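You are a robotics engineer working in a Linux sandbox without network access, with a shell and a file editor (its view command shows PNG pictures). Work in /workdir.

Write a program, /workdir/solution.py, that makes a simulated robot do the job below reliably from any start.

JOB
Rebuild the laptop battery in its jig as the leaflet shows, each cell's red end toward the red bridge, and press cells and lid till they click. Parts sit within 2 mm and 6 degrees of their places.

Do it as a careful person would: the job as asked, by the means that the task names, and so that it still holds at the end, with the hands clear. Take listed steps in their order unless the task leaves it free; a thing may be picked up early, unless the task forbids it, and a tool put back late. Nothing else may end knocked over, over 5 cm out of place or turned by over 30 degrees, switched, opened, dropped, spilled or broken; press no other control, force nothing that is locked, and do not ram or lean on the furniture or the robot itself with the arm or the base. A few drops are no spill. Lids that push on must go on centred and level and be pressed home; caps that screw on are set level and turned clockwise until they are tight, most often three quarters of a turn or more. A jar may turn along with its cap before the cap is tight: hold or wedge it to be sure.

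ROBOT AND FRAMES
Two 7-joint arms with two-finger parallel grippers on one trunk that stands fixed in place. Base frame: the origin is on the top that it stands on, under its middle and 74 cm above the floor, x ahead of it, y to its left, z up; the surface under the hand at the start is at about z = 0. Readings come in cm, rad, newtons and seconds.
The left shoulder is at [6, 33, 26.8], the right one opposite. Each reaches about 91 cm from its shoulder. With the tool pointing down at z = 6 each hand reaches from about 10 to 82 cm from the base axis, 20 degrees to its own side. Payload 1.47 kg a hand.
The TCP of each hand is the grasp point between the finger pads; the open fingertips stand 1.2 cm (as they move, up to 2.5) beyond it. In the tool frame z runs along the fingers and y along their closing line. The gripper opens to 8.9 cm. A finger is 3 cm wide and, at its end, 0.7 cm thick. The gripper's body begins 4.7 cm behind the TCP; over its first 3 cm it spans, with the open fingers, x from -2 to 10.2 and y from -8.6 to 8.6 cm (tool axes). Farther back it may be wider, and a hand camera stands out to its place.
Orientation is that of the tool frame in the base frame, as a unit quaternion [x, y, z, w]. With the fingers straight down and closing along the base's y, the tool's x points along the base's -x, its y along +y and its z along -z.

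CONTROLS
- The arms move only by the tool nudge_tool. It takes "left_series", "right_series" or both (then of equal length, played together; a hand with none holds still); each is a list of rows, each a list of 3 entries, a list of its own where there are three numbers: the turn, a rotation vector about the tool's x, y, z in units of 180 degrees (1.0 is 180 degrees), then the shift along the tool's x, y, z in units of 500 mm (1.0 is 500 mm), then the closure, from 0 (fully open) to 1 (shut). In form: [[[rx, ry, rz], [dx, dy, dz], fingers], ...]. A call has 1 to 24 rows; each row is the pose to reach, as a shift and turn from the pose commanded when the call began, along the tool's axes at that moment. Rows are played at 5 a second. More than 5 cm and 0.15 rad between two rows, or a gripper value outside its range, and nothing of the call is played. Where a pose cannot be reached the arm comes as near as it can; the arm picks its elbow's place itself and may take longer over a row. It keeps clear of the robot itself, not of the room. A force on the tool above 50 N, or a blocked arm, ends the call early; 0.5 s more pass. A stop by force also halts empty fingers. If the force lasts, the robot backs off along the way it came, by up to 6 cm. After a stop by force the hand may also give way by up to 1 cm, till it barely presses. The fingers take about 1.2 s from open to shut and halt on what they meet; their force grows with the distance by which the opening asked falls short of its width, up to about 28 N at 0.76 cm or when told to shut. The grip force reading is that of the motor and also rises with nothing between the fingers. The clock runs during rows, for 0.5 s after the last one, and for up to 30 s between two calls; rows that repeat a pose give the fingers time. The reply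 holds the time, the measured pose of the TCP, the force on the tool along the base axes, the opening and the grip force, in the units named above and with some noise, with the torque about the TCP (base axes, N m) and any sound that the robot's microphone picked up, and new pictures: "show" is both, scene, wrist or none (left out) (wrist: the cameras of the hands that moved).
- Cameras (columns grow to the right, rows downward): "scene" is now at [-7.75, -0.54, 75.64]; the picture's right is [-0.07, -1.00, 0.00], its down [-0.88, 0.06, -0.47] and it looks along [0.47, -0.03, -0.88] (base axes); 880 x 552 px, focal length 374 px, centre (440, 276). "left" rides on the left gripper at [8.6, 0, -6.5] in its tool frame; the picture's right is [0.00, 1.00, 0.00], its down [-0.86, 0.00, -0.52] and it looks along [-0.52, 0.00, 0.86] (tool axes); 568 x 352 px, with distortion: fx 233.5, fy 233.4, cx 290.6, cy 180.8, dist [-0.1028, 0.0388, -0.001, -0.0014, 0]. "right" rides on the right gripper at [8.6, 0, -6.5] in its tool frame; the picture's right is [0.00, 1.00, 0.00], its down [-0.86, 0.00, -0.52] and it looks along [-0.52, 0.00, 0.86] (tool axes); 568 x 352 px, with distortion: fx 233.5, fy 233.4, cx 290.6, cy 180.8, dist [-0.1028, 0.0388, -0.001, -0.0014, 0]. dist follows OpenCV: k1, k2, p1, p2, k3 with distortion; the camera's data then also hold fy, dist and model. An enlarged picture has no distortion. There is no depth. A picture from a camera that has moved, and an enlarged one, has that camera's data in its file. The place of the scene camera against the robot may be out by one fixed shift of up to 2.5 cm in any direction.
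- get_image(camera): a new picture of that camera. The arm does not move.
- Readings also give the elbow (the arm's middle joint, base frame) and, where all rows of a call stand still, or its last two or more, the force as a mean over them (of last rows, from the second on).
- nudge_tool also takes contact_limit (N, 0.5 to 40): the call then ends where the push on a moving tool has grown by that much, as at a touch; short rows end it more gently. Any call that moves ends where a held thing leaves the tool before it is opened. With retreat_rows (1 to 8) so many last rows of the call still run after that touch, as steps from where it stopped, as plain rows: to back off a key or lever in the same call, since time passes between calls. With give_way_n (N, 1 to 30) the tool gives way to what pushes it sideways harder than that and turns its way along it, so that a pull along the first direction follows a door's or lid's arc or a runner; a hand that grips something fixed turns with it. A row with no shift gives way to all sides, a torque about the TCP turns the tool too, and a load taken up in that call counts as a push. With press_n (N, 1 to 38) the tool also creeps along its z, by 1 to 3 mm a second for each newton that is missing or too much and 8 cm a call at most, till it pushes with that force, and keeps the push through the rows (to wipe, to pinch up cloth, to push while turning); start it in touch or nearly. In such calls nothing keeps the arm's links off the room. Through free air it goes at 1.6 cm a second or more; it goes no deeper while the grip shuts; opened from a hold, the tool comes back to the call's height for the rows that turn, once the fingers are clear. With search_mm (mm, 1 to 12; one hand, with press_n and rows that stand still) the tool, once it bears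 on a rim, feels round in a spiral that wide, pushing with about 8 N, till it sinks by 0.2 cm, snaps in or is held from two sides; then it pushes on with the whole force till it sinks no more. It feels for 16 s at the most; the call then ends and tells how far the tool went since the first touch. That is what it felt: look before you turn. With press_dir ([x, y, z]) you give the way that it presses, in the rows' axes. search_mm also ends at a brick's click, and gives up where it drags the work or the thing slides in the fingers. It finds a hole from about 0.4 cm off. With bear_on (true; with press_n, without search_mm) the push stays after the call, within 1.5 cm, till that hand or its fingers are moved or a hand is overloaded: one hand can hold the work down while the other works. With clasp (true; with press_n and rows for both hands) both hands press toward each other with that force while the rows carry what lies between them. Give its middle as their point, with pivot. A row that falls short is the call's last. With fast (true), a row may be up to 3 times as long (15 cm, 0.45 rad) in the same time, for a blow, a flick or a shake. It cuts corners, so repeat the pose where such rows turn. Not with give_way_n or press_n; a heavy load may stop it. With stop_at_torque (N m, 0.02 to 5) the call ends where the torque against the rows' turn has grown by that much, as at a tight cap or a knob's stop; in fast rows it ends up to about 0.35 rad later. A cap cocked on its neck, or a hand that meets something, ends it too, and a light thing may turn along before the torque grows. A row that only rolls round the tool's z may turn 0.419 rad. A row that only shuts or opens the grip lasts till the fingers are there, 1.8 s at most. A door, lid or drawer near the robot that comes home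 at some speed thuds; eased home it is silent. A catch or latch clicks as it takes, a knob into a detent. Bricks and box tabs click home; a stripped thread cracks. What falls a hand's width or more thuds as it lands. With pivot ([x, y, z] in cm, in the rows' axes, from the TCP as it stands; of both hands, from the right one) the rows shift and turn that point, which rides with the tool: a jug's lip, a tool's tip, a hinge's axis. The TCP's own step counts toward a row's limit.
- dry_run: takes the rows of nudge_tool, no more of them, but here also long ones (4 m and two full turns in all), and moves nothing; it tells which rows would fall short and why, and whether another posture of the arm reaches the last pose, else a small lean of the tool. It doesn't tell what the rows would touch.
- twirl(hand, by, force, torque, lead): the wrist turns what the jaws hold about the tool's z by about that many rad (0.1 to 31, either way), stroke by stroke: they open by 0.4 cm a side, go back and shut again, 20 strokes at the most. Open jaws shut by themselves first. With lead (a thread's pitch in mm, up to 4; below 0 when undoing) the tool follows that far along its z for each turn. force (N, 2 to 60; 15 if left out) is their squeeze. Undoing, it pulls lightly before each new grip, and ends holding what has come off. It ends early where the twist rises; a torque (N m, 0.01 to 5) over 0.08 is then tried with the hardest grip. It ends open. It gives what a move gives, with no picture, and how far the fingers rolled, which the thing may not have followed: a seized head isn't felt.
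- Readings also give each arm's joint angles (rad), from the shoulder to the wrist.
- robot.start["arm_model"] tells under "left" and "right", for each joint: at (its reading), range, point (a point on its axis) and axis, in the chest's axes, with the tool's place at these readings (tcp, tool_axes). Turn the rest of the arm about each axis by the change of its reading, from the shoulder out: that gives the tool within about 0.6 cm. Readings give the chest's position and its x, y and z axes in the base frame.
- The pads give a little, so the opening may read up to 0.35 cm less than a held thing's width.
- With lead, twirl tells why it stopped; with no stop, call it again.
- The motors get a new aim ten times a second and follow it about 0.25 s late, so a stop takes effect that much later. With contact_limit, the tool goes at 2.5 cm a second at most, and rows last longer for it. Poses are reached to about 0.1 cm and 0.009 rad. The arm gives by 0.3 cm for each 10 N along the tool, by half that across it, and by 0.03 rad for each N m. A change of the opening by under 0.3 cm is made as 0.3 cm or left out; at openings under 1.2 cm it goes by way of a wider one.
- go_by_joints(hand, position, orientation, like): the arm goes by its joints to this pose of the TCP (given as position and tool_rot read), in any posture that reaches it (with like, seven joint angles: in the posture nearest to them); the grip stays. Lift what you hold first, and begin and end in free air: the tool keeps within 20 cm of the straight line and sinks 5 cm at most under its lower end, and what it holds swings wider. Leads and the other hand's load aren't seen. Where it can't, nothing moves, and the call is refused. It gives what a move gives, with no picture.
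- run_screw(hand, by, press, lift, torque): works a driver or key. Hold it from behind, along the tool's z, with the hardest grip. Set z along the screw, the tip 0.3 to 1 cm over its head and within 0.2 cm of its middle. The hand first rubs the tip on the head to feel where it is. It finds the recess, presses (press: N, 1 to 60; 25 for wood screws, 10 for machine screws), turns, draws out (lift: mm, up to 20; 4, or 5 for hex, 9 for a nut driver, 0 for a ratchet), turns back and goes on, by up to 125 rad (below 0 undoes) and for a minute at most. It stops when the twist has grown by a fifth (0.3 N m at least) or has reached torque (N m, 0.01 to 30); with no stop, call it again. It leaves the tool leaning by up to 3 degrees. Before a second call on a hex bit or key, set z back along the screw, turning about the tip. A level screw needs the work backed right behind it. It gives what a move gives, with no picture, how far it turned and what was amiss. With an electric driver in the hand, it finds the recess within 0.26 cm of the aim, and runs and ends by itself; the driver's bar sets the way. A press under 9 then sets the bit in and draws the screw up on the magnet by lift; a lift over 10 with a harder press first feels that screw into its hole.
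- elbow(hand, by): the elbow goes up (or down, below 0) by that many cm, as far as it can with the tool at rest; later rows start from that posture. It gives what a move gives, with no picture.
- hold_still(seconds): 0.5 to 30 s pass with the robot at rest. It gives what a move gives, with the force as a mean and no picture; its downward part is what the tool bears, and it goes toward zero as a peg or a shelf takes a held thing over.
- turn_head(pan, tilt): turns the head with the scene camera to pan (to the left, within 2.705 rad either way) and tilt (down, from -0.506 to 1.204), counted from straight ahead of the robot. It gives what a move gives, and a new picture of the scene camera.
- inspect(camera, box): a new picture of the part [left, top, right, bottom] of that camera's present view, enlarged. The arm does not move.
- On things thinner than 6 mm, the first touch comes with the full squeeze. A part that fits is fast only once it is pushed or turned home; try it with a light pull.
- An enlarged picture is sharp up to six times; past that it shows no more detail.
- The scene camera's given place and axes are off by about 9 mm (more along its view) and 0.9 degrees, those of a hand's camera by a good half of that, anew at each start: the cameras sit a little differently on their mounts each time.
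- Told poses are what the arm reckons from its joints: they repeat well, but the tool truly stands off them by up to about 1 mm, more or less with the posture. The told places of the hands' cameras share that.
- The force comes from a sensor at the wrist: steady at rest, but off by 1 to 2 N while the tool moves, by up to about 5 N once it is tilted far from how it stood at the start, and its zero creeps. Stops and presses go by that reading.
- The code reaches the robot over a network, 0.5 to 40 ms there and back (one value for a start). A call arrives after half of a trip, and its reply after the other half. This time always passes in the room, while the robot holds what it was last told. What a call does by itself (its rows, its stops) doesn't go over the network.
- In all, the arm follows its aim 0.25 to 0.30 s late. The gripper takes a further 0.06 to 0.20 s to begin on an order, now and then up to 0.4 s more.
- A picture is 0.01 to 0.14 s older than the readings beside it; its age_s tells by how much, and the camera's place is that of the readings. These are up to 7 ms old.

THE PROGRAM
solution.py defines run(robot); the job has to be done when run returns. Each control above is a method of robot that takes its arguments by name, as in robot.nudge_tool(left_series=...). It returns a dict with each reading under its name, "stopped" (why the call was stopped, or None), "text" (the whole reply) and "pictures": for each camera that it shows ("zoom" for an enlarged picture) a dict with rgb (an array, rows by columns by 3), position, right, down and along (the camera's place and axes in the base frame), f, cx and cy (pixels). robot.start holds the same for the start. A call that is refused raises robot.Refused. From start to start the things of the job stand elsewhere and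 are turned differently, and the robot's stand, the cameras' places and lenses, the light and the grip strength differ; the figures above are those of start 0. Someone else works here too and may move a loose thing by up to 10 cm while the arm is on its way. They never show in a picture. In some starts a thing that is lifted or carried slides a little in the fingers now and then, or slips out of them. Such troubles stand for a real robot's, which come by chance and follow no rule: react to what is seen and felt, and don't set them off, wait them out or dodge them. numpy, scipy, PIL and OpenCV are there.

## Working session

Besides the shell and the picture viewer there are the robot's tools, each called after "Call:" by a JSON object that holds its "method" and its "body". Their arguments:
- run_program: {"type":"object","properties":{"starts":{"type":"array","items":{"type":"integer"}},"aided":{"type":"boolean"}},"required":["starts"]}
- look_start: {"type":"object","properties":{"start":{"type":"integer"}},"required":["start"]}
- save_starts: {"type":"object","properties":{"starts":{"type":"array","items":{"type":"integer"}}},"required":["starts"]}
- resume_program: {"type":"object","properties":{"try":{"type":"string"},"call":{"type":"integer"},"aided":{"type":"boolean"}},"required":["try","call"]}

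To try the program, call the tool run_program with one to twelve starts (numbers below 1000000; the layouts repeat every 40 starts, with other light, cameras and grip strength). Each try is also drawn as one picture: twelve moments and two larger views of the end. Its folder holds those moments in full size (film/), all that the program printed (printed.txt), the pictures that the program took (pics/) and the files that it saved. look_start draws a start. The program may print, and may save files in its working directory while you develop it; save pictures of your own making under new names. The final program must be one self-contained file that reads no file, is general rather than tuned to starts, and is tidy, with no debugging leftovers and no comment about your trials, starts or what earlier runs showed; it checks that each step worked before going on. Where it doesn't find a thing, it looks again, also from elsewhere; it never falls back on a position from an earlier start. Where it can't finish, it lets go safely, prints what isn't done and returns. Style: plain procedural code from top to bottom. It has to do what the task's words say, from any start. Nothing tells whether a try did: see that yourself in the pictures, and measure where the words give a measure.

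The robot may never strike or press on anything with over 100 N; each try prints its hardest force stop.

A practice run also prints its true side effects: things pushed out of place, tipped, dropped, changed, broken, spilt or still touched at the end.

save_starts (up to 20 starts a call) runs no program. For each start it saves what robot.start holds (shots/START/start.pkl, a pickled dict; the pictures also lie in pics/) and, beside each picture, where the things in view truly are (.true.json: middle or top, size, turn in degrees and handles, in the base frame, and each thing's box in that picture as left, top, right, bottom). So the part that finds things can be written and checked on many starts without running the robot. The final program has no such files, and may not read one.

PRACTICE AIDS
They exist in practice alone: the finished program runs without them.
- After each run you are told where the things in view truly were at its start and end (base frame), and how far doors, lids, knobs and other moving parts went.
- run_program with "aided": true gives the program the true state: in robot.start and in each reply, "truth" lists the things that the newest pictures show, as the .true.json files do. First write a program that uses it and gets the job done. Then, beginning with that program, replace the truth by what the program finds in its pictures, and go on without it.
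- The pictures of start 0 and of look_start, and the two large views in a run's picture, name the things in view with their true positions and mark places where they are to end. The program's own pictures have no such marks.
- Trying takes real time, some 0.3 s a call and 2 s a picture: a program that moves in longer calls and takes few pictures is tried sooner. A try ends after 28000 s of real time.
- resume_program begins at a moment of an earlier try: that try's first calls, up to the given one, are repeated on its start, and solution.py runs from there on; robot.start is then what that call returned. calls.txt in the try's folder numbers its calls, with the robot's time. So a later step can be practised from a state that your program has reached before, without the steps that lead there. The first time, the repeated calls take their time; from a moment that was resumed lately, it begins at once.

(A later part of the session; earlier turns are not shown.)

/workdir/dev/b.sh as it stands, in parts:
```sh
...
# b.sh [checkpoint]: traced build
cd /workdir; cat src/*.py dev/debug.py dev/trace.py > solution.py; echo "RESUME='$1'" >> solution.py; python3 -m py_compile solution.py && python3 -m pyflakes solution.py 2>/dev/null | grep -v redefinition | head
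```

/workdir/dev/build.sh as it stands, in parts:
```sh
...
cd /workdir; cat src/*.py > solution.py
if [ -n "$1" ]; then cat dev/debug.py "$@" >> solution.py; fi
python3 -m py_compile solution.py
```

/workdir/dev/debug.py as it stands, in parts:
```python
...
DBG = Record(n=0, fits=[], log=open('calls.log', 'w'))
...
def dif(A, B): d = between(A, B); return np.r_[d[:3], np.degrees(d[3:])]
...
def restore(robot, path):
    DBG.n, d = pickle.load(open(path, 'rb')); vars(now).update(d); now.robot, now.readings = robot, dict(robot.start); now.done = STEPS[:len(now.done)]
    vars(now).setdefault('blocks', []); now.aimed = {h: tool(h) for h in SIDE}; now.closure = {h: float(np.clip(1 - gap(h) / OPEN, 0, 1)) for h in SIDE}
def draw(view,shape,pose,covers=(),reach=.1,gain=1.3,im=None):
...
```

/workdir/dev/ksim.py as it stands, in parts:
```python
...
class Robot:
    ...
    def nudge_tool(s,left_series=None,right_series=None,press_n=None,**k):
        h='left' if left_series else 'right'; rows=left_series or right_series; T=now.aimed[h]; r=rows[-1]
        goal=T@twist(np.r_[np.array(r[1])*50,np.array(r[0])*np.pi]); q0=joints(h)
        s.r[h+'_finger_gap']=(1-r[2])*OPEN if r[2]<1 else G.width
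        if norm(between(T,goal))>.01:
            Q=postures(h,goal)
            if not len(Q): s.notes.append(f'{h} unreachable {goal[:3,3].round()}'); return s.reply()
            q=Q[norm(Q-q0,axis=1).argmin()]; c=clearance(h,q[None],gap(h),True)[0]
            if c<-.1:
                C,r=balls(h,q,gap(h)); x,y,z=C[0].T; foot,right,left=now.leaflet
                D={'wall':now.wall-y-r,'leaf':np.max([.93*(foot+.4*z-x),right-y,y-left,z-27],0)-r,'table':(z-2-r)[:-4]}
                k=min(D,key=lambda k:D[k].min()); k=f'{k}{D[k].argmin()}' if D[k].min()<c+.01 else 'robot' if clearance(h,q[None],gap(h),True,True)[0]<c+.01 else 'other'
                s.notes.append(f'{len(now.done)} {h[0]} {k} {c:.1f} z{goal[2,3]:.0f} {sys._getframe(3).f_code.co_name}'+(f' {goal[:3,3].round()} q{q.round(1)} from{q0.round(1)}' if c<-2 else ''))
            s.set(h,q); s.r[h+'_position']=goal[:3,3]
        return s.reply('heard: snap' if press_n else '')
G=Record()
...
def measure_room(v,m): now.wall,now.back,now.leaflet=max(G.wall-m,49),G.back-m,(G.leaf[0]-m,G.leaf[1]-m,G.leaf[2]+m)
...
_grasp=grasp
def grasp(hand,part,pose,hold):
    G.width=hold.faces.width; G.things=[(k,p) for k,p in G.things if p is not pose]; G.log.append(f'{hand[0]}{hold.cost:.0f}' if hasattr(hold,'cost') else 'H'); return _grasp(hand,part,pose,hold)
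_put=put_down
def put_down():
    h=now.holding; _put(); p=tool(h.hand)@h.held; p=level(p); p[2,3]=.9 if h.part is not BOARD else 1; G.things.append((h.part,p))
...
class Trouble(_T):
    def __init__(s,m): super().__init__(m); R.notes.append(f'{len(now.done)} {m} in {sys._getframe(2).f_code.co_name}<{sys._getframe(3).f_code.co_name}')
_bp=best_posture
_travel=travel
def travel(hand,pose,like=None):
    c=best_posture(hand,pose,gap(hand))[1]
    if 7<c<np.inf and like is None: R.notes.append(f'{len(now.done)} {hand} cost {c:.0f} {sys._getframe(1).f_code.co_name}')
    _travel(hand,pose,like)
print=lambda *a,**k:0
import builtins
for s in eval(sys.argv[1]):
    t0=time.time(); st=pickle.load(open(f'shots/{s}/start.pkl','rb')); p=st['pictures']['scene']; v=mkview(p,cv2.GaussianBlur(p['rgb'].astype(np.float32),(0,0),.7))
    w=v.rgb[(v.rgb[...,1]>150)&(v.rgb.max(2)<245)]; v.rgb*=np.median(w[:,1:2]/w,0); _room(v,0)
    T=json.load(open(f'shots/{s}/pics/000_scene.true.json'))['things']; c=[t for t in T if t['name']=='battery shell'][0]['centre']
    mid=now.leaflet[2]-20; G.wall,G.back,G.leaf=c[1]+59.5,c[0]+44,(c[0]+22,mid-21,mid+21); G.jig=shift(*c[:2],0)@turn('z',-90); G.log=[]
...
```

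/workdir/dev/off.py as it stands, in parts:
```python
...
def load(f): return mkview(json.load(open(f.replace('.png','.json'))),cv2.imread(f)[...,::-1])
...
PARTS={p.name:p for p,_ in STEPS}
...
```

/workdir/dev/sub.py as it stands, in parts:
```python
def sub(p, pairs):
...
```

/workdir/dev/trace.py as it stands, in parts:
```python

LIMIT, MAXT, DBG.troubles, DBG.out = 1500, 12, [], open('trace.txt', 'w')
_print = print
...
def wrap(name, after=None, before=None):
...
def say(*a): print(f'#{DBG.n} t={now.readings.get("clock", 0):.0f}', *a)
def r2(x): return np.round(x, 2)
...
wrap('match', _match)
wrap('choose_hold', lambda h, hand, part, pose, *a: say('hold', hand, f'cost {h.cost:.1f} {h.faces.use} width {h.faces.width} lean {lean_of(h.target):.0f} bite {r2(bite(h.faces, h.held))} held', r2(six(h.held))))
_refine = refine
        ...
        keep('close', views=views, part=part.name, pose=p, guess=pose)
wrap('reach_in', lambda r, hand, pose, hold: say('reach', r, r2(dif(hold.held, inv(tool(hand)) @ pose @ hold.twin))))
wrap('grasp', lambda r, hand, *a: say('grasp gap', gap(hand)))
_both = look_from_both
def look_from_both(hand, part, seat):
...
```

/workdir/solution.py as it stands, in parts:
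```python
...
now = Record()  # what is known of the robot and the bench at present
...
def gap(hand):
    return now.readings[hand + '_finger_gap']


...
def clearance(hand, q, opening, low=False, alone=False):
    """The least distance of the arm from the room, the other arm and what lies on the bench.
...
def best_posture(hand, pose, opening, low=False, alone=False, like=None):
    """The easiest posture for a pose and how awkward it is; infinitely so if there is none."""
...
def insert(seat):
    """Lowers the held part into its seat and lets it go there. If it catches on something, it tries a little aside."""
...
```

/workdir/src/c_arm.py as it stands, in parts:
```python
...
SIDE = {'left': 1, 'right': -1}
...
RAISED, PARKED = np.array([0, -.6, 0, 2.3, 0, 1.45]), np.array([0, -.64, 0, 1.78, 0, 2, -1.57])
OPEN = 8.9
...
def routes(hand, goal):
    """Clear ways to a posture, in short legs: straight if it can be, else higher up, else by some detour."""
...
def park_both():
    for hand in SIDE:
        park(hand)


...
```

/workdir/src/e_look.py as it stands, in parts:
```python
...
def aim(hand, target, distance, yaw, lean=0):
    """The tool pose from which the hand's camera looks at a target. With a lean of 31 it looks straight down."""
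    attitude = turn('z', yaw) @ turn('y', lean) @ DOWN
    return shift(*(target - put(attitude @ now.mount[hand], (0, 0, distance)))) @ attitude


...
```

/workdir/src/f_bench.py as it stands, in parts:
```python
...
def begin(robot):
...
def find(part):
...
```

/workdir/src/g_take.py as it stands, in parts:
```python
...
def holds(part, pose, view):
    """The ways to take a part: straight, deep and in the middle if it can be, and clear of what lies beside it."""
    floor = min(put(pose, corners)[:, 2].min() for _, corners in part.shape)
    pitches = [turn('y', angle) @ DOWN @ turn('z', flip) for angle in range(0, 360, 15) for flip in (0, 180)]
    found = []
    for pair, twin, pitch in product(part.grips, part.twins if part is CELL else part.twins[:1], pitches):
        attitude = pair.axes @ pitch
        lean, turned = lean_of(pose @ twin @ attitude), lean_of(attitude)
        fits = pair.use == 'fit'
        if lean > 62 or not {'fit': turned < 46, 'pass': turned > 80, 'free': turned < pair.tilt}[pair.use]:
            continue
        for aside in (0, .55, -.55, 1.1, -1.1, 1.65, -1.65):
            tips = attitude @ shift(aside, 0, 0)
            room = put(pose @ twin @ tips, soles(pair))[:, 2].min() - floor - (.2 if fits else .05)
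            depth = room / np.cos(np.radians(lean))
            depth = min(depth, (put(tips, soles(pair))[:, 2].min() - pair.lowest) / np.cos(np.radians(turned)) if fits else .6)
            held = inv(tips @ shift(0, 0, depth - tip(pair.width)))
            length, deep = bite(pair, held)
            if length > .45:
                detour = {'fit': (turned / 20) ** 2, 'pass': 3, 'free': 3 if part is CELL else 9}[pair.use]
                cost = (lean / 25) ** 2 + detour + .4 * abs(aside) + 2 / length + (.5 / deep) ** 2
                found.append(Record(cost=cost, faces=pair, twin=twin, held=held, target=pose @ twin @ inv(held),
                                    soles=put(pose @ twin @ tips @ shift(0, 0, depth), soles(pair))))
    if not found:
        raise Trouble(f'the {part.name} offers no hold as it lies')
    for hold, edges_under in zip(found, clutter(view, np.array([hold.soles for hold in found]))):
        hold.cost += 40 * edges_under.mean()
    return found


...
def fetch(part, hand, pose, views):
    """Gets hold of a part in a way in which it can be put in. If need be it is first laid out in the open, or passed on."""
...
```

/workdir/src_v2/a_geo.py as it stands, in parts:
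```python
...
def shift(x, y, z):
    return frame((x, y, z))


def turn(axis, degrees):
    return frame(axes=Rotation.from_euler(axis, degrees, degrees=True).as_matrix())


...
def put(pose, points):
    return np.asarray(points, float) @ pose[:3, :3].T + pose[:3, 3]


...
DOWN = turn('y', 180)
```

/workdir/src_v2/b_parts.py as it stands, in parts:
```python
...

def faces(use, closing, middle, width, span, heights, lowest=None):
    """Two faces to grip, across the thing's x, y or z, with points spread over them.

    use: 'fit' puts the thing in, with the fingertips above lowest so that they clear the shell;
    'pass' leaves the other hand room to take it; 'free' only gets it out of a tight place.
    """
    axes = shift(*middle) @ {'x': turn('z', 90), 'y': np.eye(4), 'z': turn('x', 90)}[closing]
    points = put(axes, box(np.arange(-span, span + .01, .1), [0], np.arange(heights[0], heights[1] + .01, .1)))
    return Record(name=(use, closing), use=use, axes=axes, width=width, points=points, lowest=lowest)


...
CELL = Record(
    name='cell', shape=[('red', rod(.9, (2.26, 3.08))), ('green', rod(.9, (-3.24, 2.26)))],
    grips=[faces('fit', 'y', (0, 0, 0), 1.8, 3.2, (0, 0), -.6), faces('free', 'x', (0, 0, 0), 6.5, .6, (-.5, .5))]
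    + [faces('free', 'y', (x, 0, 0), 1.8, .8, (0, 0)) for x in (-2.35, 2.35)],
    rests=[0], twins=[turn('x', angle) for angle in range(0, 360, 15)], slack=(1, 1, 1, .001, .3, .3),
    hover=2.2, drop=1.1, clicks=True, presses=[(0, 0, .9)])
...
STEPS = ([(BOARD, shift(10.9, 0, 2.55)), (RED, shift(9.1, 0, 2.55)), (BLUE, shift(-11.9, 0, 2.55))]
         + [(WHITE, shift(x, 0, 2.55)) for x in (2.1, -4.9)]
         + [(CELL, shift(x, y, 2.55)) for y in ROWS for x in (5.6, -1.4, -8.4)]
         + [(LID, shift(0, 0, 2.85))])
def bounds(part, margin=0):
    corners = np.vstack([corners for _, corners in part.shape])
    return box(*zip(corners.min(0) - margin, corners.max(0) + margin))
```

```bash
cd /workdir && cat > /tmp/e.py <<'EOF'
import sys; sys.path.insert(0,'dev')
from sub import sub
sub('src/b_parts.py',[
("def faces(use, closing, middle, width, span, heights, lowest=None):","def faces(use, closing, middle, width, span, heights, lowest=None, tilts=None):"),
("""    'pass' leaves the other hand room to take it; 'free' only gets it out of a tight place.
""","""    'pass' leaves the other hand room to take it; 'free' only gets it out of a tight place.
    tilts: the least and the greatest angle between the fingers and the thing's upright.
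"""),
("    return Record(name=(use, closing), use=use, axes=axes, width=width, points=points, lowest=lowest)",
 "    tilts = tilts or {'fit': (0, 45), 'pass': (90, 180), 'free': (0, 180)}[use]\n    return Record(use=use, axes=axes, width=width, points=points, lowest=lowest, tilts=tilts)"),
("faces('free', 'x', (0, 0, 0), 6.5, .6, (-.5, .5))]","faces('free', 'x', (0, 0, 0), 6.5, .6, (-.5, .5), tilts=(0, 0))]"),
("faces('free', 'y', (x, 0, 0), 1.8, .8, (0, 0)) for","faces('free', 'y', (x, 0, 0), 1.8, .8, (0, 0), tilts=(0, 45)) for"),
])
sub('src/g_take.py',[
("        if lean > 62 or not {'fit': turned < 46, 'pass': turned > 80, 'free': turned < pair.tilt}[pair.use]:",
 "        if lean > 62 or not pair.tilts[0] - 1 < turned < pair.tilts[1] + 1:"),
])
sub('dev/trace.py',[
("wrap('choose_hold', lambda h, hand, part, pose, *a: say('hold', hand,","wrap('choose_hold', lambda h, hand, part, pose, *a: say('hold', h.hand,"),
(("wrap('reach_in'","_both = look_from_both"),"wrap('grasp', lambda r, part, pose, view, hold: say('grasp', bool(r), 'gap', gap(hold.hand), r2(dif(hold.held, r.held)) if r else ''))\n"),
("LIMIT, MAXT, DBG.troubles, DBG.out = 1500, 12,","LIMIT, MAXT, DBG.troubles, DBG.out = 1500, 25,"),
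])
sub('dev/debug.py',[("vars(now).setdefault('blocks', []);","vars(now).setdefault('blocks', []); vars(now).setdefault('misses', []);")])
sub('dev/ksim.py',[
(("def grasp(hand,part","_put=put_down"),"""def grasp(part,pose,view,hold):
    G.width=hold.faces.width; G.things=[(k,p) for k,p in G.things if p is not pose]; G.log.append(f'{hold.hand[0]}{hold.cost:.0f}' if hasattr(hold,'cost') else 'H'); return _grasp(part,pose,view,hold)
"""),
(("def travel(hand,pose,like=None):","print=lambda"),"""def travel(hand,pose,opening=None,like=None):
    c=best_posture(hand,pose,opening)[1]
    if 7<c<np.inf and like is None: R.notes.append(f'{len(now.done)} {hand} cost {c:.0f} {sys._getframe(1).f_code.co_name}')
    _travel(hand,pose,opening,like)
"""),
("clearance(h,q[None],gap(h),True,True)","clearance(h,q[None],gap(h),True,PARKED)"),
])
EOF
python3 /tmp/e.py; dev/build.sh; python3 -m pyflakes solution.py; (timeout 550 python3 dev/ksim.py "range(0,40,2)" 400 > /tmp/k0.txt 2>&1 & timeout 550 python3 dev/ksim.py "range(1,40,2)" 400 > /tmp/k1.txt 2>&1; wait); cat /tmp/k0.txt /tmp/k1.txt | sort -n
```

```text
0 done 12 calls 320 path 81 8s r1 r1 l2 r3 r2 l2 r2 l2 l2 l2 l2 r1 | 
1 done 12 calls 328 path 79 8s r1 r1 l2 l1 r2 l2 r2 r2 l2 l2 l2 r2 | 
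2 done 12 calls 323 path 84 8s r2 r1 l2 r3 r1 r2 r2 l2 l4 l2 l1 r1 | 
3 done 12 calls 313 path 77 8s r1 r1 l1 r2 r1 r3 r2 l2 l2 l2 l2 r1 | 
4 done 12 calls 318 path 85 9s r2 r1 l1 r2 r1 l2 r2 r6 l2 l2 l2 r1 | 
5 done 12 calls 319 path 82 9s r1 r1 l1 r2 r1 l2 l2 l3 r6 l2 l2 r1 | 
6 done 12 calls 312 path 77 9s r1 r1 l2 r3 r1 r2 l2 l2 l2 l2 l3 r1 | 
7 done 12 calls 320 path 82 9s r3 r1 l2 r2 r1 r3 l2 r2 l2 l2 l2 r1 | 
8 done 12 calls 317 path 82 10s r1 r1 l2 r3 r1 l2 l2 l2 l6 l2 l2 r1 | 
9 done 12 calls 330 path 80 10s r1 r1 l1 l1 r2 l2 r3 r3 l2 l2 l3 r2 | 
10 done 12 calls 336 path 83 11s r1 r1 l2 r3 r2 l5 r2 l3 l2 l2 l2 l2 r1 | 
11 done 12 calls 312 path 77 9s r2 r1 r2 r2 r1 l3 r2 l2 l2 l2 l2 r1 | 
12 done 12 calls 311 path 80 9s r1 r1 l2 r3 r1 r3 l2 l2 l3 l2 l2 r1 | 
13 done 12 calls 346 path 93 11s r1 r2 l6 l2 r3 l2 r2 l3 r3 l2 l2 r2 | 2 the left arm has no clear way in travel<succeeds
14 done 12 calls 338 path 81 12s r2 r1 l1 r2 r1 r2 l2 l2 r9 l2 l2 l2 r1 | 
15 done 12 calls 315 path 82 10s r1 r1 l2 r3 r1 r2 r2 l2 l3 l2 l2 r1 | 
16 done 12 calls 324 path 79 10s r2 r1 l2 r3 r1 l2 l2 l2 l2 l5 l2 r1 | 7 l wall8 -0.2 z3 grasp
17 done 12 calls 339 path 94 11s r1 r2 l6 l2 r3 l2 r2 r2 l3 l2 l2 r2 | 2 the left arm has no clear way in travel<succeeds
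18 done 12 calls 317 path 79 9s r1 r1 l2 r3 r1 l2 l2 r3 l3 l3 l4 r1 | 
19 done 12 calls 365 path 93 16s r1 r1 l3 l2 r3 l3 l2 l2 l10 l2 l2 l7 l2 r2 | 8 the left arm has no clear way in travel<succeeds ; 8 the right arm has no clear way in travel<succeeds ; 8 l table21 -0.3 z2 put_down ; 9 l wall8 -0.4 z11 carry
20 done 12 calls 313 path 76 9s r2 r1 l1 r2 r1 l4 l2 r2 l2 l3 l2 r1 | 
21 done 12 calls 349 path 89 11s r3 r1 l3 l2 r3 l2 r4 r5 r2 l3 l2 l2 r2 | 
22 done 12 calls 346 path 91 11s r1 r1 l3 l2 r2 r8 r2 r2 l2 l2 l2 l2 r1 | 
23 done 12 calls 311 path 81 9s r2 r1 l2 r3 r1 r3 l3 l2 l2 l2 l2 r1 | 
24 done 12 calls 337 path 94 10s r2 r2 l6 l2 r3 l2 r6 l3 l2 l2 l2 r2 | 2 the left arm has no clear way in travel<succeeds ; 6 r other -0.2 z11 carry
25 done 12 calls 317 path 81 9s r1 r1 l2 r3 r1 r2 r3 l2 l2 l2 l2 r1 | 
26 done 12 calls 329 path 86 10s r2 r1 l2 r3 r2 l2 l3 r3 l3 l2 l2 r1 | 
27 done 12 calls 339 path 86 12s r1 r1 l2 r3 r2 l10 r2 l2 l2 l2 l2 l2 r1 | 5 l table21 -0.3 z2 put_down
28 done 12 calls 350 path 91 10s r2 r1 l2 l1 r2 r2 l10 l2 r2 r6 l3 l2 r2 | 6 l table21 -0.3 z2 put_down
29 done 12 calls 324 path 81 9s r1 r1 l1 r2 r1 l2 l3 l2 l5 l2 l2 l2 r1 | 
30 done 12 calls 310 path 76 8s r1 r1 r2 r1 r1 l5 l2 l2 l2 l4 l2 r1 | 
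31 done 12 calls 325 path 86 9s r1 r1 l1 r2 r1 r2 l4 r2 l4 l2 l2 r1 | 
32 done 12 calls 315 path 78 9s r1 r1 r2 r2 r1 l2 l4 l2 r3 l2 l2 r1 | 
33 done 12 calls 329 path 83 10s r1 r1 l2 r3 r1 r2 l2 l2 l5 l2 l2 l2 r1 | 
34 done 12 calls 317 path 82 9s r1 r1 l1 r2 r1 r2 r3 l2 l2 l2 l2 r1 | 
35 done 12 calls 311 path 75 9s r1 r1 l1 r2 r1 l4 r2 r3 l2 l1 l2 r1 | 
36 done 12 calls 318 path 81 8s r2 r2 l2 r2 r1 l2 r2 l2 l2 l2 l2 r1 | 
37 done 12 calls 315 path 79 8s r1 r1 l2 r3 r2 r2 l2 l2 l2 l2 l2 r1 | 
38 done 12 calls 339 path 88 10s r2 r1 l2 r3 r1 l3 r2 l2 l5 l2 l2 l2 r1 | 
39 done 12 calls 335 path 83 10s r1 r1 l2 r3 r1 l2 l8 l2 l2 l2 l3 l3 r1 | 6 l table21 -0.3 z2 put_down
python3.13: No module named pyflakes
```

```bash
cd /workdir && sed -e 's/R.notes.append(f.{len(now.done)} {m} in .*/R.notes.append(f"{len(now.done)} {m} in "+"<".join(sys._getframe(i).f_code.co_name for i in range(2,6))+str({k:(v[:3,3].round(1) if k=="pose" else np.round(v,2)) for k,v in sys._getframe(1).f_locals.items() if k in ("pose","goal","cost")})+str(joints(sys._getframe(1).f_locals.get("hand","left")).round(2)))/' dev/ksim.py > /tmp/ks.py && python3 /tmp/ks.py "[13,17,24,19]" 1500; python3 - <<'EOF'
import json
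for s in (13,17,24,19):
    T=json.load(open(f'/workdir/shots/{s}/pics/000_scene.true.json'))['things']
    print(s,[(t['name'][:6],[round(x) for x in t['centre'][:2]],round(t['yaw'])) for t in T if 'blue' in t['name'] or 'cell' in t['name']])
EOF
```

```text
13 done 12 calls 346 path 93 10s r1 r2 l6 l2 r3 l2 r2 l3 r3 l2 l2 r2 | 2 the left arm has no clear way in travel<travel<succeeds<overlook{'pose': array([ 22.1, -32.1,  15. ]), 'goal': array([ 1.25,  0.78,  0.17,  1.15, -0.22,  1.21,  1.45]), 'cost': np.float64(1.14)}[ 0.77  0.5   0.53  1.84  0.3   0.54 -1.13]
17 done 12 calls 339 path 94 9s r1 r2 l6 l2 r3 l2 r2 r2 l3 l2 l2 r2 | 2 the left arm has no clear way in travel<travel<succeeds<overlook{'pose': array([ 22.2, -31.8,  15. ]), 'goal': array([ 1.25,  0.77,  0.17,  1.17, -0.22,  1.2 ,  1.45]), 'cost': np.float64(1.13)}[ 0.77  0.51  0.53  1.83  0.3   0.55 -1.13]
24 done 12 calls 337 path 94 9s r2 r2 l6 l2 r3 l2 r6 l3 l2 l2 l2 r2 | 2 the left arm has no clear way in travel<travel<succeeds<overlook{'pose': array([ 22.2, -31.9,  15. ]), 'goal': array([ 1.25,  0.77,  0.17,  1.17, -0.22,  1.2 ,  1.45]), 'cost': np.float64(1.13)}[ 0.77  0.51  0.53  1.83  0.3   0.55 -1.13] ; 6 r other -0.2 z11 carry
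19 done 12 calls 365 path 93 15s r1 r1 l3 l2 r3 l3 l2 l2 l10 l2 l2 l7 l2 r2 | 8 the left arm has no clear way in travel<travel<succeeds<overlook{'pose': array([ 9.7, 18.1, 14.7]), 'goal': array([ 2.51, -1.43, -1.16,  2.7 , -0.67,  1.85, -2.  ]), 'cost': np.float64(4.57)}[ 0.63 -0.15  0.31  2.58  0.07  0.71 -0.68] ; 8 the right arm has no clear way in travel<travel<succeeds<close_in{'pose': array([ 9.6, 17. ,  8.9]), 'goal': array([-0.02,  0.99,  1.37,  2.35, -1.48,  0.54, -2.74]), 'cost': np.float64(2.42)}[0.94 0.23 0.37 2.12 0.38 0.75 1.55] ; 8 l table21 -0.3 z2 put_down ; 9 l wall8 -0.4 z11 carry
13 [('blue c', [20, -32], 0), ('round ', [32, 25], -106), ('round ', [19, 18], -105), ('round ', [15, 8], -68), ('round ', [20, 28], -107), ('round ', [40, 13], 90), ('round ', [35, 13], -29), ('cell t', [29, 17], -90)]
17 [('blue c', [20, -32], 0), ('round ', [21, 7], 75), ('round ', [15, 16], 83), ('round ', [20, 25], 59), ('round ', [25, 18], -88), ('round ', [32, 18], -120), ('round ', [43, 24], -65), ('cell t', [29, 17], -90)]
24 [('blue c', [20, -32], 0), ('round ', [31, 25], -7), ('round ', [16, 24], 84), ('round ', [18, 10], -84), ('round ', [26, 10], 77), ('round ', [40, 19], -7), ('round ', [38, 8], -97), ('cell t', [29, 17], -96)]
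19 [('blue c', [20, -27], 4), ('round ', [30, 39], -44), ('round ', [41, 30], 11), ('round ', [32, 30], -96), ('round ', [8, 21], -68), ('round ', [44, 20], 179), ('round ', [48, 15], -80), ('cell t', [29, 22], -89)]
```

```bash
cd /workdir && cat > dev/ksweep.py <<'EOF'
"""fetch a cell from many places, kinematically"""
src=open('/workdir/dev/ksim.py').read(); i=src.index('for s in eval(')
exec(src[:i])
s=int(sys.argv[1]); rng=np.random.default_rng(int(sys.argv[2])); N=int(sys.argv[3]); part=PARTS[sys.argv[4]] if len(sys.argv)>4 else CELL
st=pickle.load(open(f'shots/{s}/start.pkl','rb'))
T=json.load(open(f'shots/{s}/pics/000_scene.true.json'))['things']; c=[t for t in T if t['name']=='battery shell'][0]['centre']
G.wall,G.back,G.leaf=c[1]+59.5,c[0]+44,(c[0]+22,c[1]-21,c[1]+21); G.jig=shift(*c[:2],0)@turn('z',-90)
builtins.print('jig',c,'wall',G.wall)
ok=0
for n in range(N):
    while True:
        x,y,yaw=rng.uniform(-3,22),rng.uniform(-8,min(G.wall-3,50)),rng.uniform(0,360)
        if len(sys.argv)>5: x,y=rng.uniform(-3,60),rng.uniform(-45,G.wall-3)
        p=shift(x,y,.9)@turn('z',yaw); pts=put(p,bounds(part))
        if min(norm(pts[:,:2]-q,axis=1).min()-r for q,r in (((0,0),4.5),((6,33),7),((6,-33),7)))>0 and min(norm([x,y]),norm([x-6,abs(y)-33])-2)>5.5 and (abs(put(inv(G.jig),pts))[:,:2]>(14,4.8)).any(1).all() and not (x>G.leaf[0]-3 and G.leaf[1]<y<G.leaf[2]): break
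    t0=time.time(); G.log=[]; G.things=[(part,p)]; R=Robot(st); begin(R); now.jig=G.jig; now.jigs=dict.fromkeys(SIDE,G.jig); measure_room(None,.3); now.done=STEPS[:[k for k,_ in STEPS].index(part)]
    park_both(); now.places[part.name]=[np.r_[x,y,1.5]]; good=False
    for tries in range(3):
        try: fetch(part,*find(part)); good=True; break
        except _T as e:
            if now.holding: put_down()
            park_both()
    ok+=good
    if not good or R.notes: builtins.print('OK  ' if good else 'FAIL',f'({x:.0f},{y:.0f},{yaw%180:.0f}) {time.time()-t0:.0f}s calls {R.n}',' '.join(G.log),'|',' ; '.join(n[2:].replace(' has no clear way in travel<succeeds',' noway').replace('the ','') for n in R.notes)[:200],flush=True)
builtins.print(ok,'of',N)
EOF
(timeout 560 python3 dev/ksweep.py 4 1 70 > /tmp/k0.txt 2>&1 & timeout 560 python3 dev/ksweep.py 19 2 70 > /tmp/k1.txt 2>&1; wait); cat /tmp/k0.txt /tmp/k1.txt
```

```text
jig [30.8, -5.2, 2.0] wall 54.3
Traceback (most recent call last):
  File "/workdir/dev/ksweep.py", line 19, in <module>
    try: fetch(part,*find(part)); good=True; break
                     ~~~~^^^^^^
  File "/workdir/src/f_bench.py", line 208, in find
    raise Trouble(f'no {part.name} is to be seen')
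          ~~~~~~~^^^^^^^^^^^^^^^^^^^^^^^^^^^^^^^^^
  File "<string>", line 47, in __init__
ValueError: call stack is not deep enough
jig [25.8, -5.2, 2.0] wall 54.3
OK   (4,9,113) 5s calls 34 l10 l2 | left arm noway
FAIL (13,48,66) 5s calls 36  | neither hand has a way to take cell in pick_up<fetch ; neither hand has a way to take cell in pick_up<fetch ; neither hand has a way to take cell in pick_up<fetch
FAIL (10,44,99) 4s calls 24  | neither hand has a way to take cell in pick_up<fetch ; neither hand has a way to take cell in pick_up<fetch ; neither hand has a way to take cell in pick_up<fetch
Traceback (most recent call last):
  File "/workdir/dev/ksweep.py", line 19, in <module>
    try: fetch(part,*find(part)); good=True; break
                     ~~~~^^^^^^
  File "/workdir/src/f_bench.py", line 208, in find
    raise Trouble(f'no {part.name} is to be seen')
          ~~~~~~~^^^^^^^^^^^^^^^^^^^^^^^^^^^^^^^^^
  File "<string>", line 47, in __init__
ValueError: call stack is not deep enough
```

```bash
cd /workdir && sed -i "s/<{sys._getframe(3).f_code.co_name}')/')/" dev/ksim.py && (timeout 570 python3 dev/ksweep.py 4 1 70 > /tmp/k0.txt 2>&1 & timeout 570 python3 dev/ksweep.py 19 2 70 > /tmp/k1.txt 2>&1; wait); cat /tmp/k0.txt /tmp/k1.txt
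```

```text
jig [30.8, -5.2, 2.0] wall 54.3
FAIL (10,47,52) 25s calls 182  | left arm has no clear way in travel ; right arm has no clear way in travel ; left arm has no clear way in travel ; right arm has no clear way in travel ; left arm has no clear way in travel ; right ar
OK   (4,20,173) 7s calls 37 r10 r2 | left arm has no clear way in travel ; right arm has no clear way in travel ; r leaf21 -0.8 z2 put_down
FAIL (-2,23,165) 149s calls 182  | left arm has no clear way in travel ; right arm has no clear way in travel ; left arm has no clear way in travel ; right arm has no clear way in travel ; left arm has no clear way in travel ; right ar
FAIL (-1,29,127) 132s calls 182  | left arm has no clear way in travel ; right arm has no clear way in travel ; left arm has no clear way in travel ; right arm has no clear way in travel ; left arm has no clear way in travel ; right ar
OK   (10,22,91) 5s calls 36 r10 r2 | left arm has no clear way in travel
OK   (19,43,170) 2s calls 29 l8 l2 | l table21 -0.3 z2 put_down
FAIL (1,14,114) 165s calls 769  | left arm has no clear way in travel ; right arm has no clear way in travel ; left arm has no clear way in travel ; right arm has no clear way in travel ; left arm has no clear way in travel ; right ar
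jig [25.8, -5.2, 2.0] wall 54.3
OK   (4,9,113) 5s calls 34 l10 l2 | left arm has no clear way in travel
FAIL (13,48,66) 5s calls 36  | neither hand has a way to take cell in pick_up ; neither hand has a way to take cell in pick_up ; neither hand has a way to take cell in pick_up
FAIL (10,44,99) 4s calls 24  | neither hand has a way to take cell in pick_up ; neither hand has a way to take cell in pick_up ; neither hand has a way to take cell in pick_up
FAIL (5,46,170) 21s calls 182  | left arm has no clear way in travel ; right arm has no clear way in travel ; left arm has no clear way in travel ; right arm has no clear way in travel ; left arm has no clear way in travel ; right ar
FAIL (2,43,65) 79s calls 182  | left arm has no clear way in travel ; right arm has no clear way in travel ; left arm has no clear way in travel ; right arm has no clear way in travel ; left arm has no clear way in travel ; right ar
FAIL (8,44,41) 5s calls 18  | neither hand has a way to take cell in pick_up ; neither hand has a way to take cell in pick_up ; neither hand has a way to take cell in pick_up
OK   (5,22,78) 5s calls 37 r26 r2 | left arm has no clear way in travel ; r robot -0.8 z11 carry
FAIL (8,44,121) 5s calls 18  | neither hand has a way to take cell in pick_up ; neither hand has a way to take cell in pick_up ; neither hand has a way to take cell in pick_up
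FAIL (7,48,33) 20s calls 182  | left arm has no clear way in travel ; right arm has no clear way in travel ; left arm has no clear way in travel ; right arm has no clear way in travel ; left arm has no clear way in travel ; right ar
FAIL (-1,18,176) 146s calls 610  | left arm has no clear way in travel ; right arm has no clear way in travel ; left arm has no clear way in travel ; right arm has no clear way in travel ; left arm has no clear way in travel ; right ar
FAIL (10,48,82) 21s calls 182  | left arm has no clear way in travel ; right arm has no clear way in travel ; left arm has no clear way in travel ; right arm has no clear way in travel ; left arm has no clear way in travel ; right ar
FAIL (4,46,102) 20s calls 182  | left arm has no clear way in travel ; right arm has no clear way in travel ; left arm has no clear way in travel ; right arm has no clear way in travel ; left arm has no clear way in travel ; right ar
FAIL (-3,9,4) 150s calls 182  | left arm has no clear way in travel ; right arm has no clear way in travel ; left arm has no clear way in travel ; right arm has no clear way in travel ; left arm has no clear way in travel ; right ar
```

```bash
cd /workdir && cat > /tmp/t.py <<'EOF'
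src=open('/workdir/dev/ksim.py').read(); i=src.index('for s in eval(')
exec(src[:i])
s=4
st=pickle.load(open(f'shots/{s}/start.pkl','rb'))
T=json.load(open(f'shots/{s}/pics/000_scene.true.json'))['things']; c=[t for t in T if t['name']=='battery shell'][0]['centre']
G.wall,G.back,G.leaf=c[1]+59.5,c[0]+44,(c[0]+22,c[1]-21,c[1]+21); G.jig=shift(*c[:2],0)@turn('z',-90)
R=Robot(st); begin(R); now.jig=G.jig; measure_room(None,.3); park_both()
P=builtins.print
for x,y in ((10,47),(1,14),(-1,18),(-3,9),(2,8),(5,46),(8,44),(13,48),(4,20),(-2,23)):
    P((x,y))
    for hand in SIDE:
        out=[]
        for dist in (23,33):
          for lean in (30,5,-20,-35):
            cs=[(best_posture(hand,aim(hand,np.array([x,y,1.5]),dist,yaw,lean),OPEN),yaw) for yaw in range(0,360,30)]
            ok=[(round(c,1),yaw,next(routes(hand,q),None) is not None) for (q,c),yaw in cs if c<np.inf]
            out.append(f'{dist}/{lean}:{len(ok)},{sum(o[2] for o in ok)}')
        gr=[]
        for lean in (0,20,40,60):
            n=0;m=0
            for yaw in range(0,360,30):
                for az in range(0,360,45) if lean else [0]:
                    T=shift(x,y,2)@turn('z',az)@turn('y',lean)@turn('z',yaw-az)@DOWN
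                    n+=best_posture(hand,T,2.5,True,PARKED)[1]<np.inf
            gr.append(n)
        P('  ',hand,' '.join(out),'grasp',gr,flush=True)
EOF
timeout 570 python3 /tmp/t.py
```

```text
(10, 47)
   left 23/30:0,0 23/5:0,0 23/-20:0,0 23/-35:1,1 33/30:1,1 33/5:1,1 33/-20:1,1 33/-35:3,2 grasp [0, np.int64(0), np.int64(1), np.int64(0)]
   right 23/30:0,0 23/5:0,0 23/-20:0,0 23/-35:0,0 33/30:0,0 33/5:0,0 33/-20:0,0 33/-35:3,3 grasp [0, np.int64(0), np.int64(0), np.int64(0)]
(1, 14)
   left 23/30:3,1 23/5:9,0 23/-20:3,1 23/-35:4,2 33/30:3,0 33/5:4,0 33/-20:7,3 33/-35:9,4 grasp [0, np.int64(18), np.int64(1), np.int64(0)]
   right 23/30:3,1 23/5:2,0 23/-20:3,1 23/-35:4,2 33/30:1,0 33/5:1,0 33/-20:5,2 33/-35:7,4 grasp [np.int64(0), np.int64(17), np.int64(2), np.int64(0)]
(-1, 18)
   left 23/30:5,1 23/5:6,0 23/-20:4,1 23/-35:4,1 33/30:4,0 33/5:7,1 33/-20:6,2 33/-35:6,2 grasp [0, np.int64(18), np.int64(1), np.int64(0)]
   right 23/30:4,1 23/5:0,0 23/-20:4,1 23/-35:4,2 33/30:0,0 33/5:2,0 33/-20:5,3 33/-35:4,2 grasp [np.int64(0), np.int64(19), np.int64(2), np.int64(0)]
(-3, 9)
   left 23/30:3,0 23/5:0,0 23/-20:3,0 23/-35:5,1 33/30:5,1 33/5:6,1 33/-20:7,2 33/-35:8,3 grasp [np.int64(0), np.int64(26), np.int64(1), np.int64(0)]
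   right 23/30:2,0 23/5:0,0 23/-20:3,0 23/-35:6,3 33/30:3,1 33/5:3,0 33/-20:8,4 33/-35:6,3 grasp [np.int64(0), np.int64(13), np.int64(1), np.int64(0)]
(2, 8)
   left 23/30:3,2 23/5:0,0 23/-20:3,2 23/-35:5,3 33/30:6,3 33/5:6,3 33/-20:9,4 33/-35:8,4 grasp [np.int64(0), np.int64(9), np.int64(0), np.int64(0)]
   right 23/30:3,2 23/5:0,0 23/-20:3,2 23/-35:5,3 33/30:3,2 33/5:0,0 33/-20:9,5 33/-35:7,4 grasp [np.int64(0), np.int64(4), np.int64(0), np.int64(0)]
(5, 46)
   left 23/30:0,0 23/5:0,0 23/-20:0,0 23/-35:0,0 33/30:0,0 33/5:0,0 33/-20:2,1 33/-35:2,1 grasp [0, np.int64(0), np.int64(0), np.int64(0)]
   right 23/30:0,0 23/5:0,0 23/-20:0,0 23/-35:0,0 33/30:0,0 33/5:0,0 33/-20:0,0 33/-35:2,2 grasp [0, np.int64(0), np.int64(0), np.int64(0)]
(8, 44)
   left 23/30:0,0 23/5:0,0 23/-20:1,1 23/-35:2,1 33/30:1,1 33/5:1,1 33/-20:4,2 33/-35:5,3 grasp [0, 0, np.int64(0), np.int64(0)]
   right 23/30:0,0 23/5:0,0 23/-20:0,0 23/-35:0,0 33/30:0,0 33/5:0,0 33/-20:0,0 33/-35:3,3 grasp [0, np.int64(0), np.int64(0), np.int64(0)]
(13, 48)
   left 23/30:1,1 23/5:2,2 23/-20:1,1 23/-35:1,1 33/30:2,2 33/5:4,4 33/-20:2,2 33/-35:2,2 grasp [0, np.int64(0), np.int64(1), np.int64(0)]
   right 23/30:0,0 23/5:0,0 23/-20:0,0 23/-35:0,0 33/30:0,0 33/5:0,0 33/-20:1,1 33/-35:1,1 grasp [0, 0, np.int64(0), np.int64(0)]
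(4, 20)
   left 23/30:2,1 23/5:0,0 23/-20:4,2 23/-35:5,3 33/30:3,0 33/5:3,3 33/-20:6,3 33/-35:7,4 grasp [0, np.int64(7), np.int64(1), np.int64(0)]
   right 23/30:0,0 23/5:0,0 23/-20:3,1 23/-35:4,2 33/30:0,0 33/5:0,0 33/-20:4,2 33/-35:5,3 grasp [np.int64(0), np.int64(11), np.int64(1), np.int64(0)]
(-2, 23)
   left 23/30:4,1 23/5:0,0 23/-20:5,1 23/-35:6,2 33/30:2,2 33/5:4,0 33/-20:6,2 33/-35:5,2 grasp [0, np.int64(8), np.int64(1), np.int64(0)]
   right 23/30:0,0 23/5:0,0 23/-20:3,0 23/-35:5,2 33/30:0,0 33/5:0,0 33/-20:4,2 33/-35:4,2 grasp [np.int64(0), np.int64(20), np.int64(1), np.int64(0)]
```

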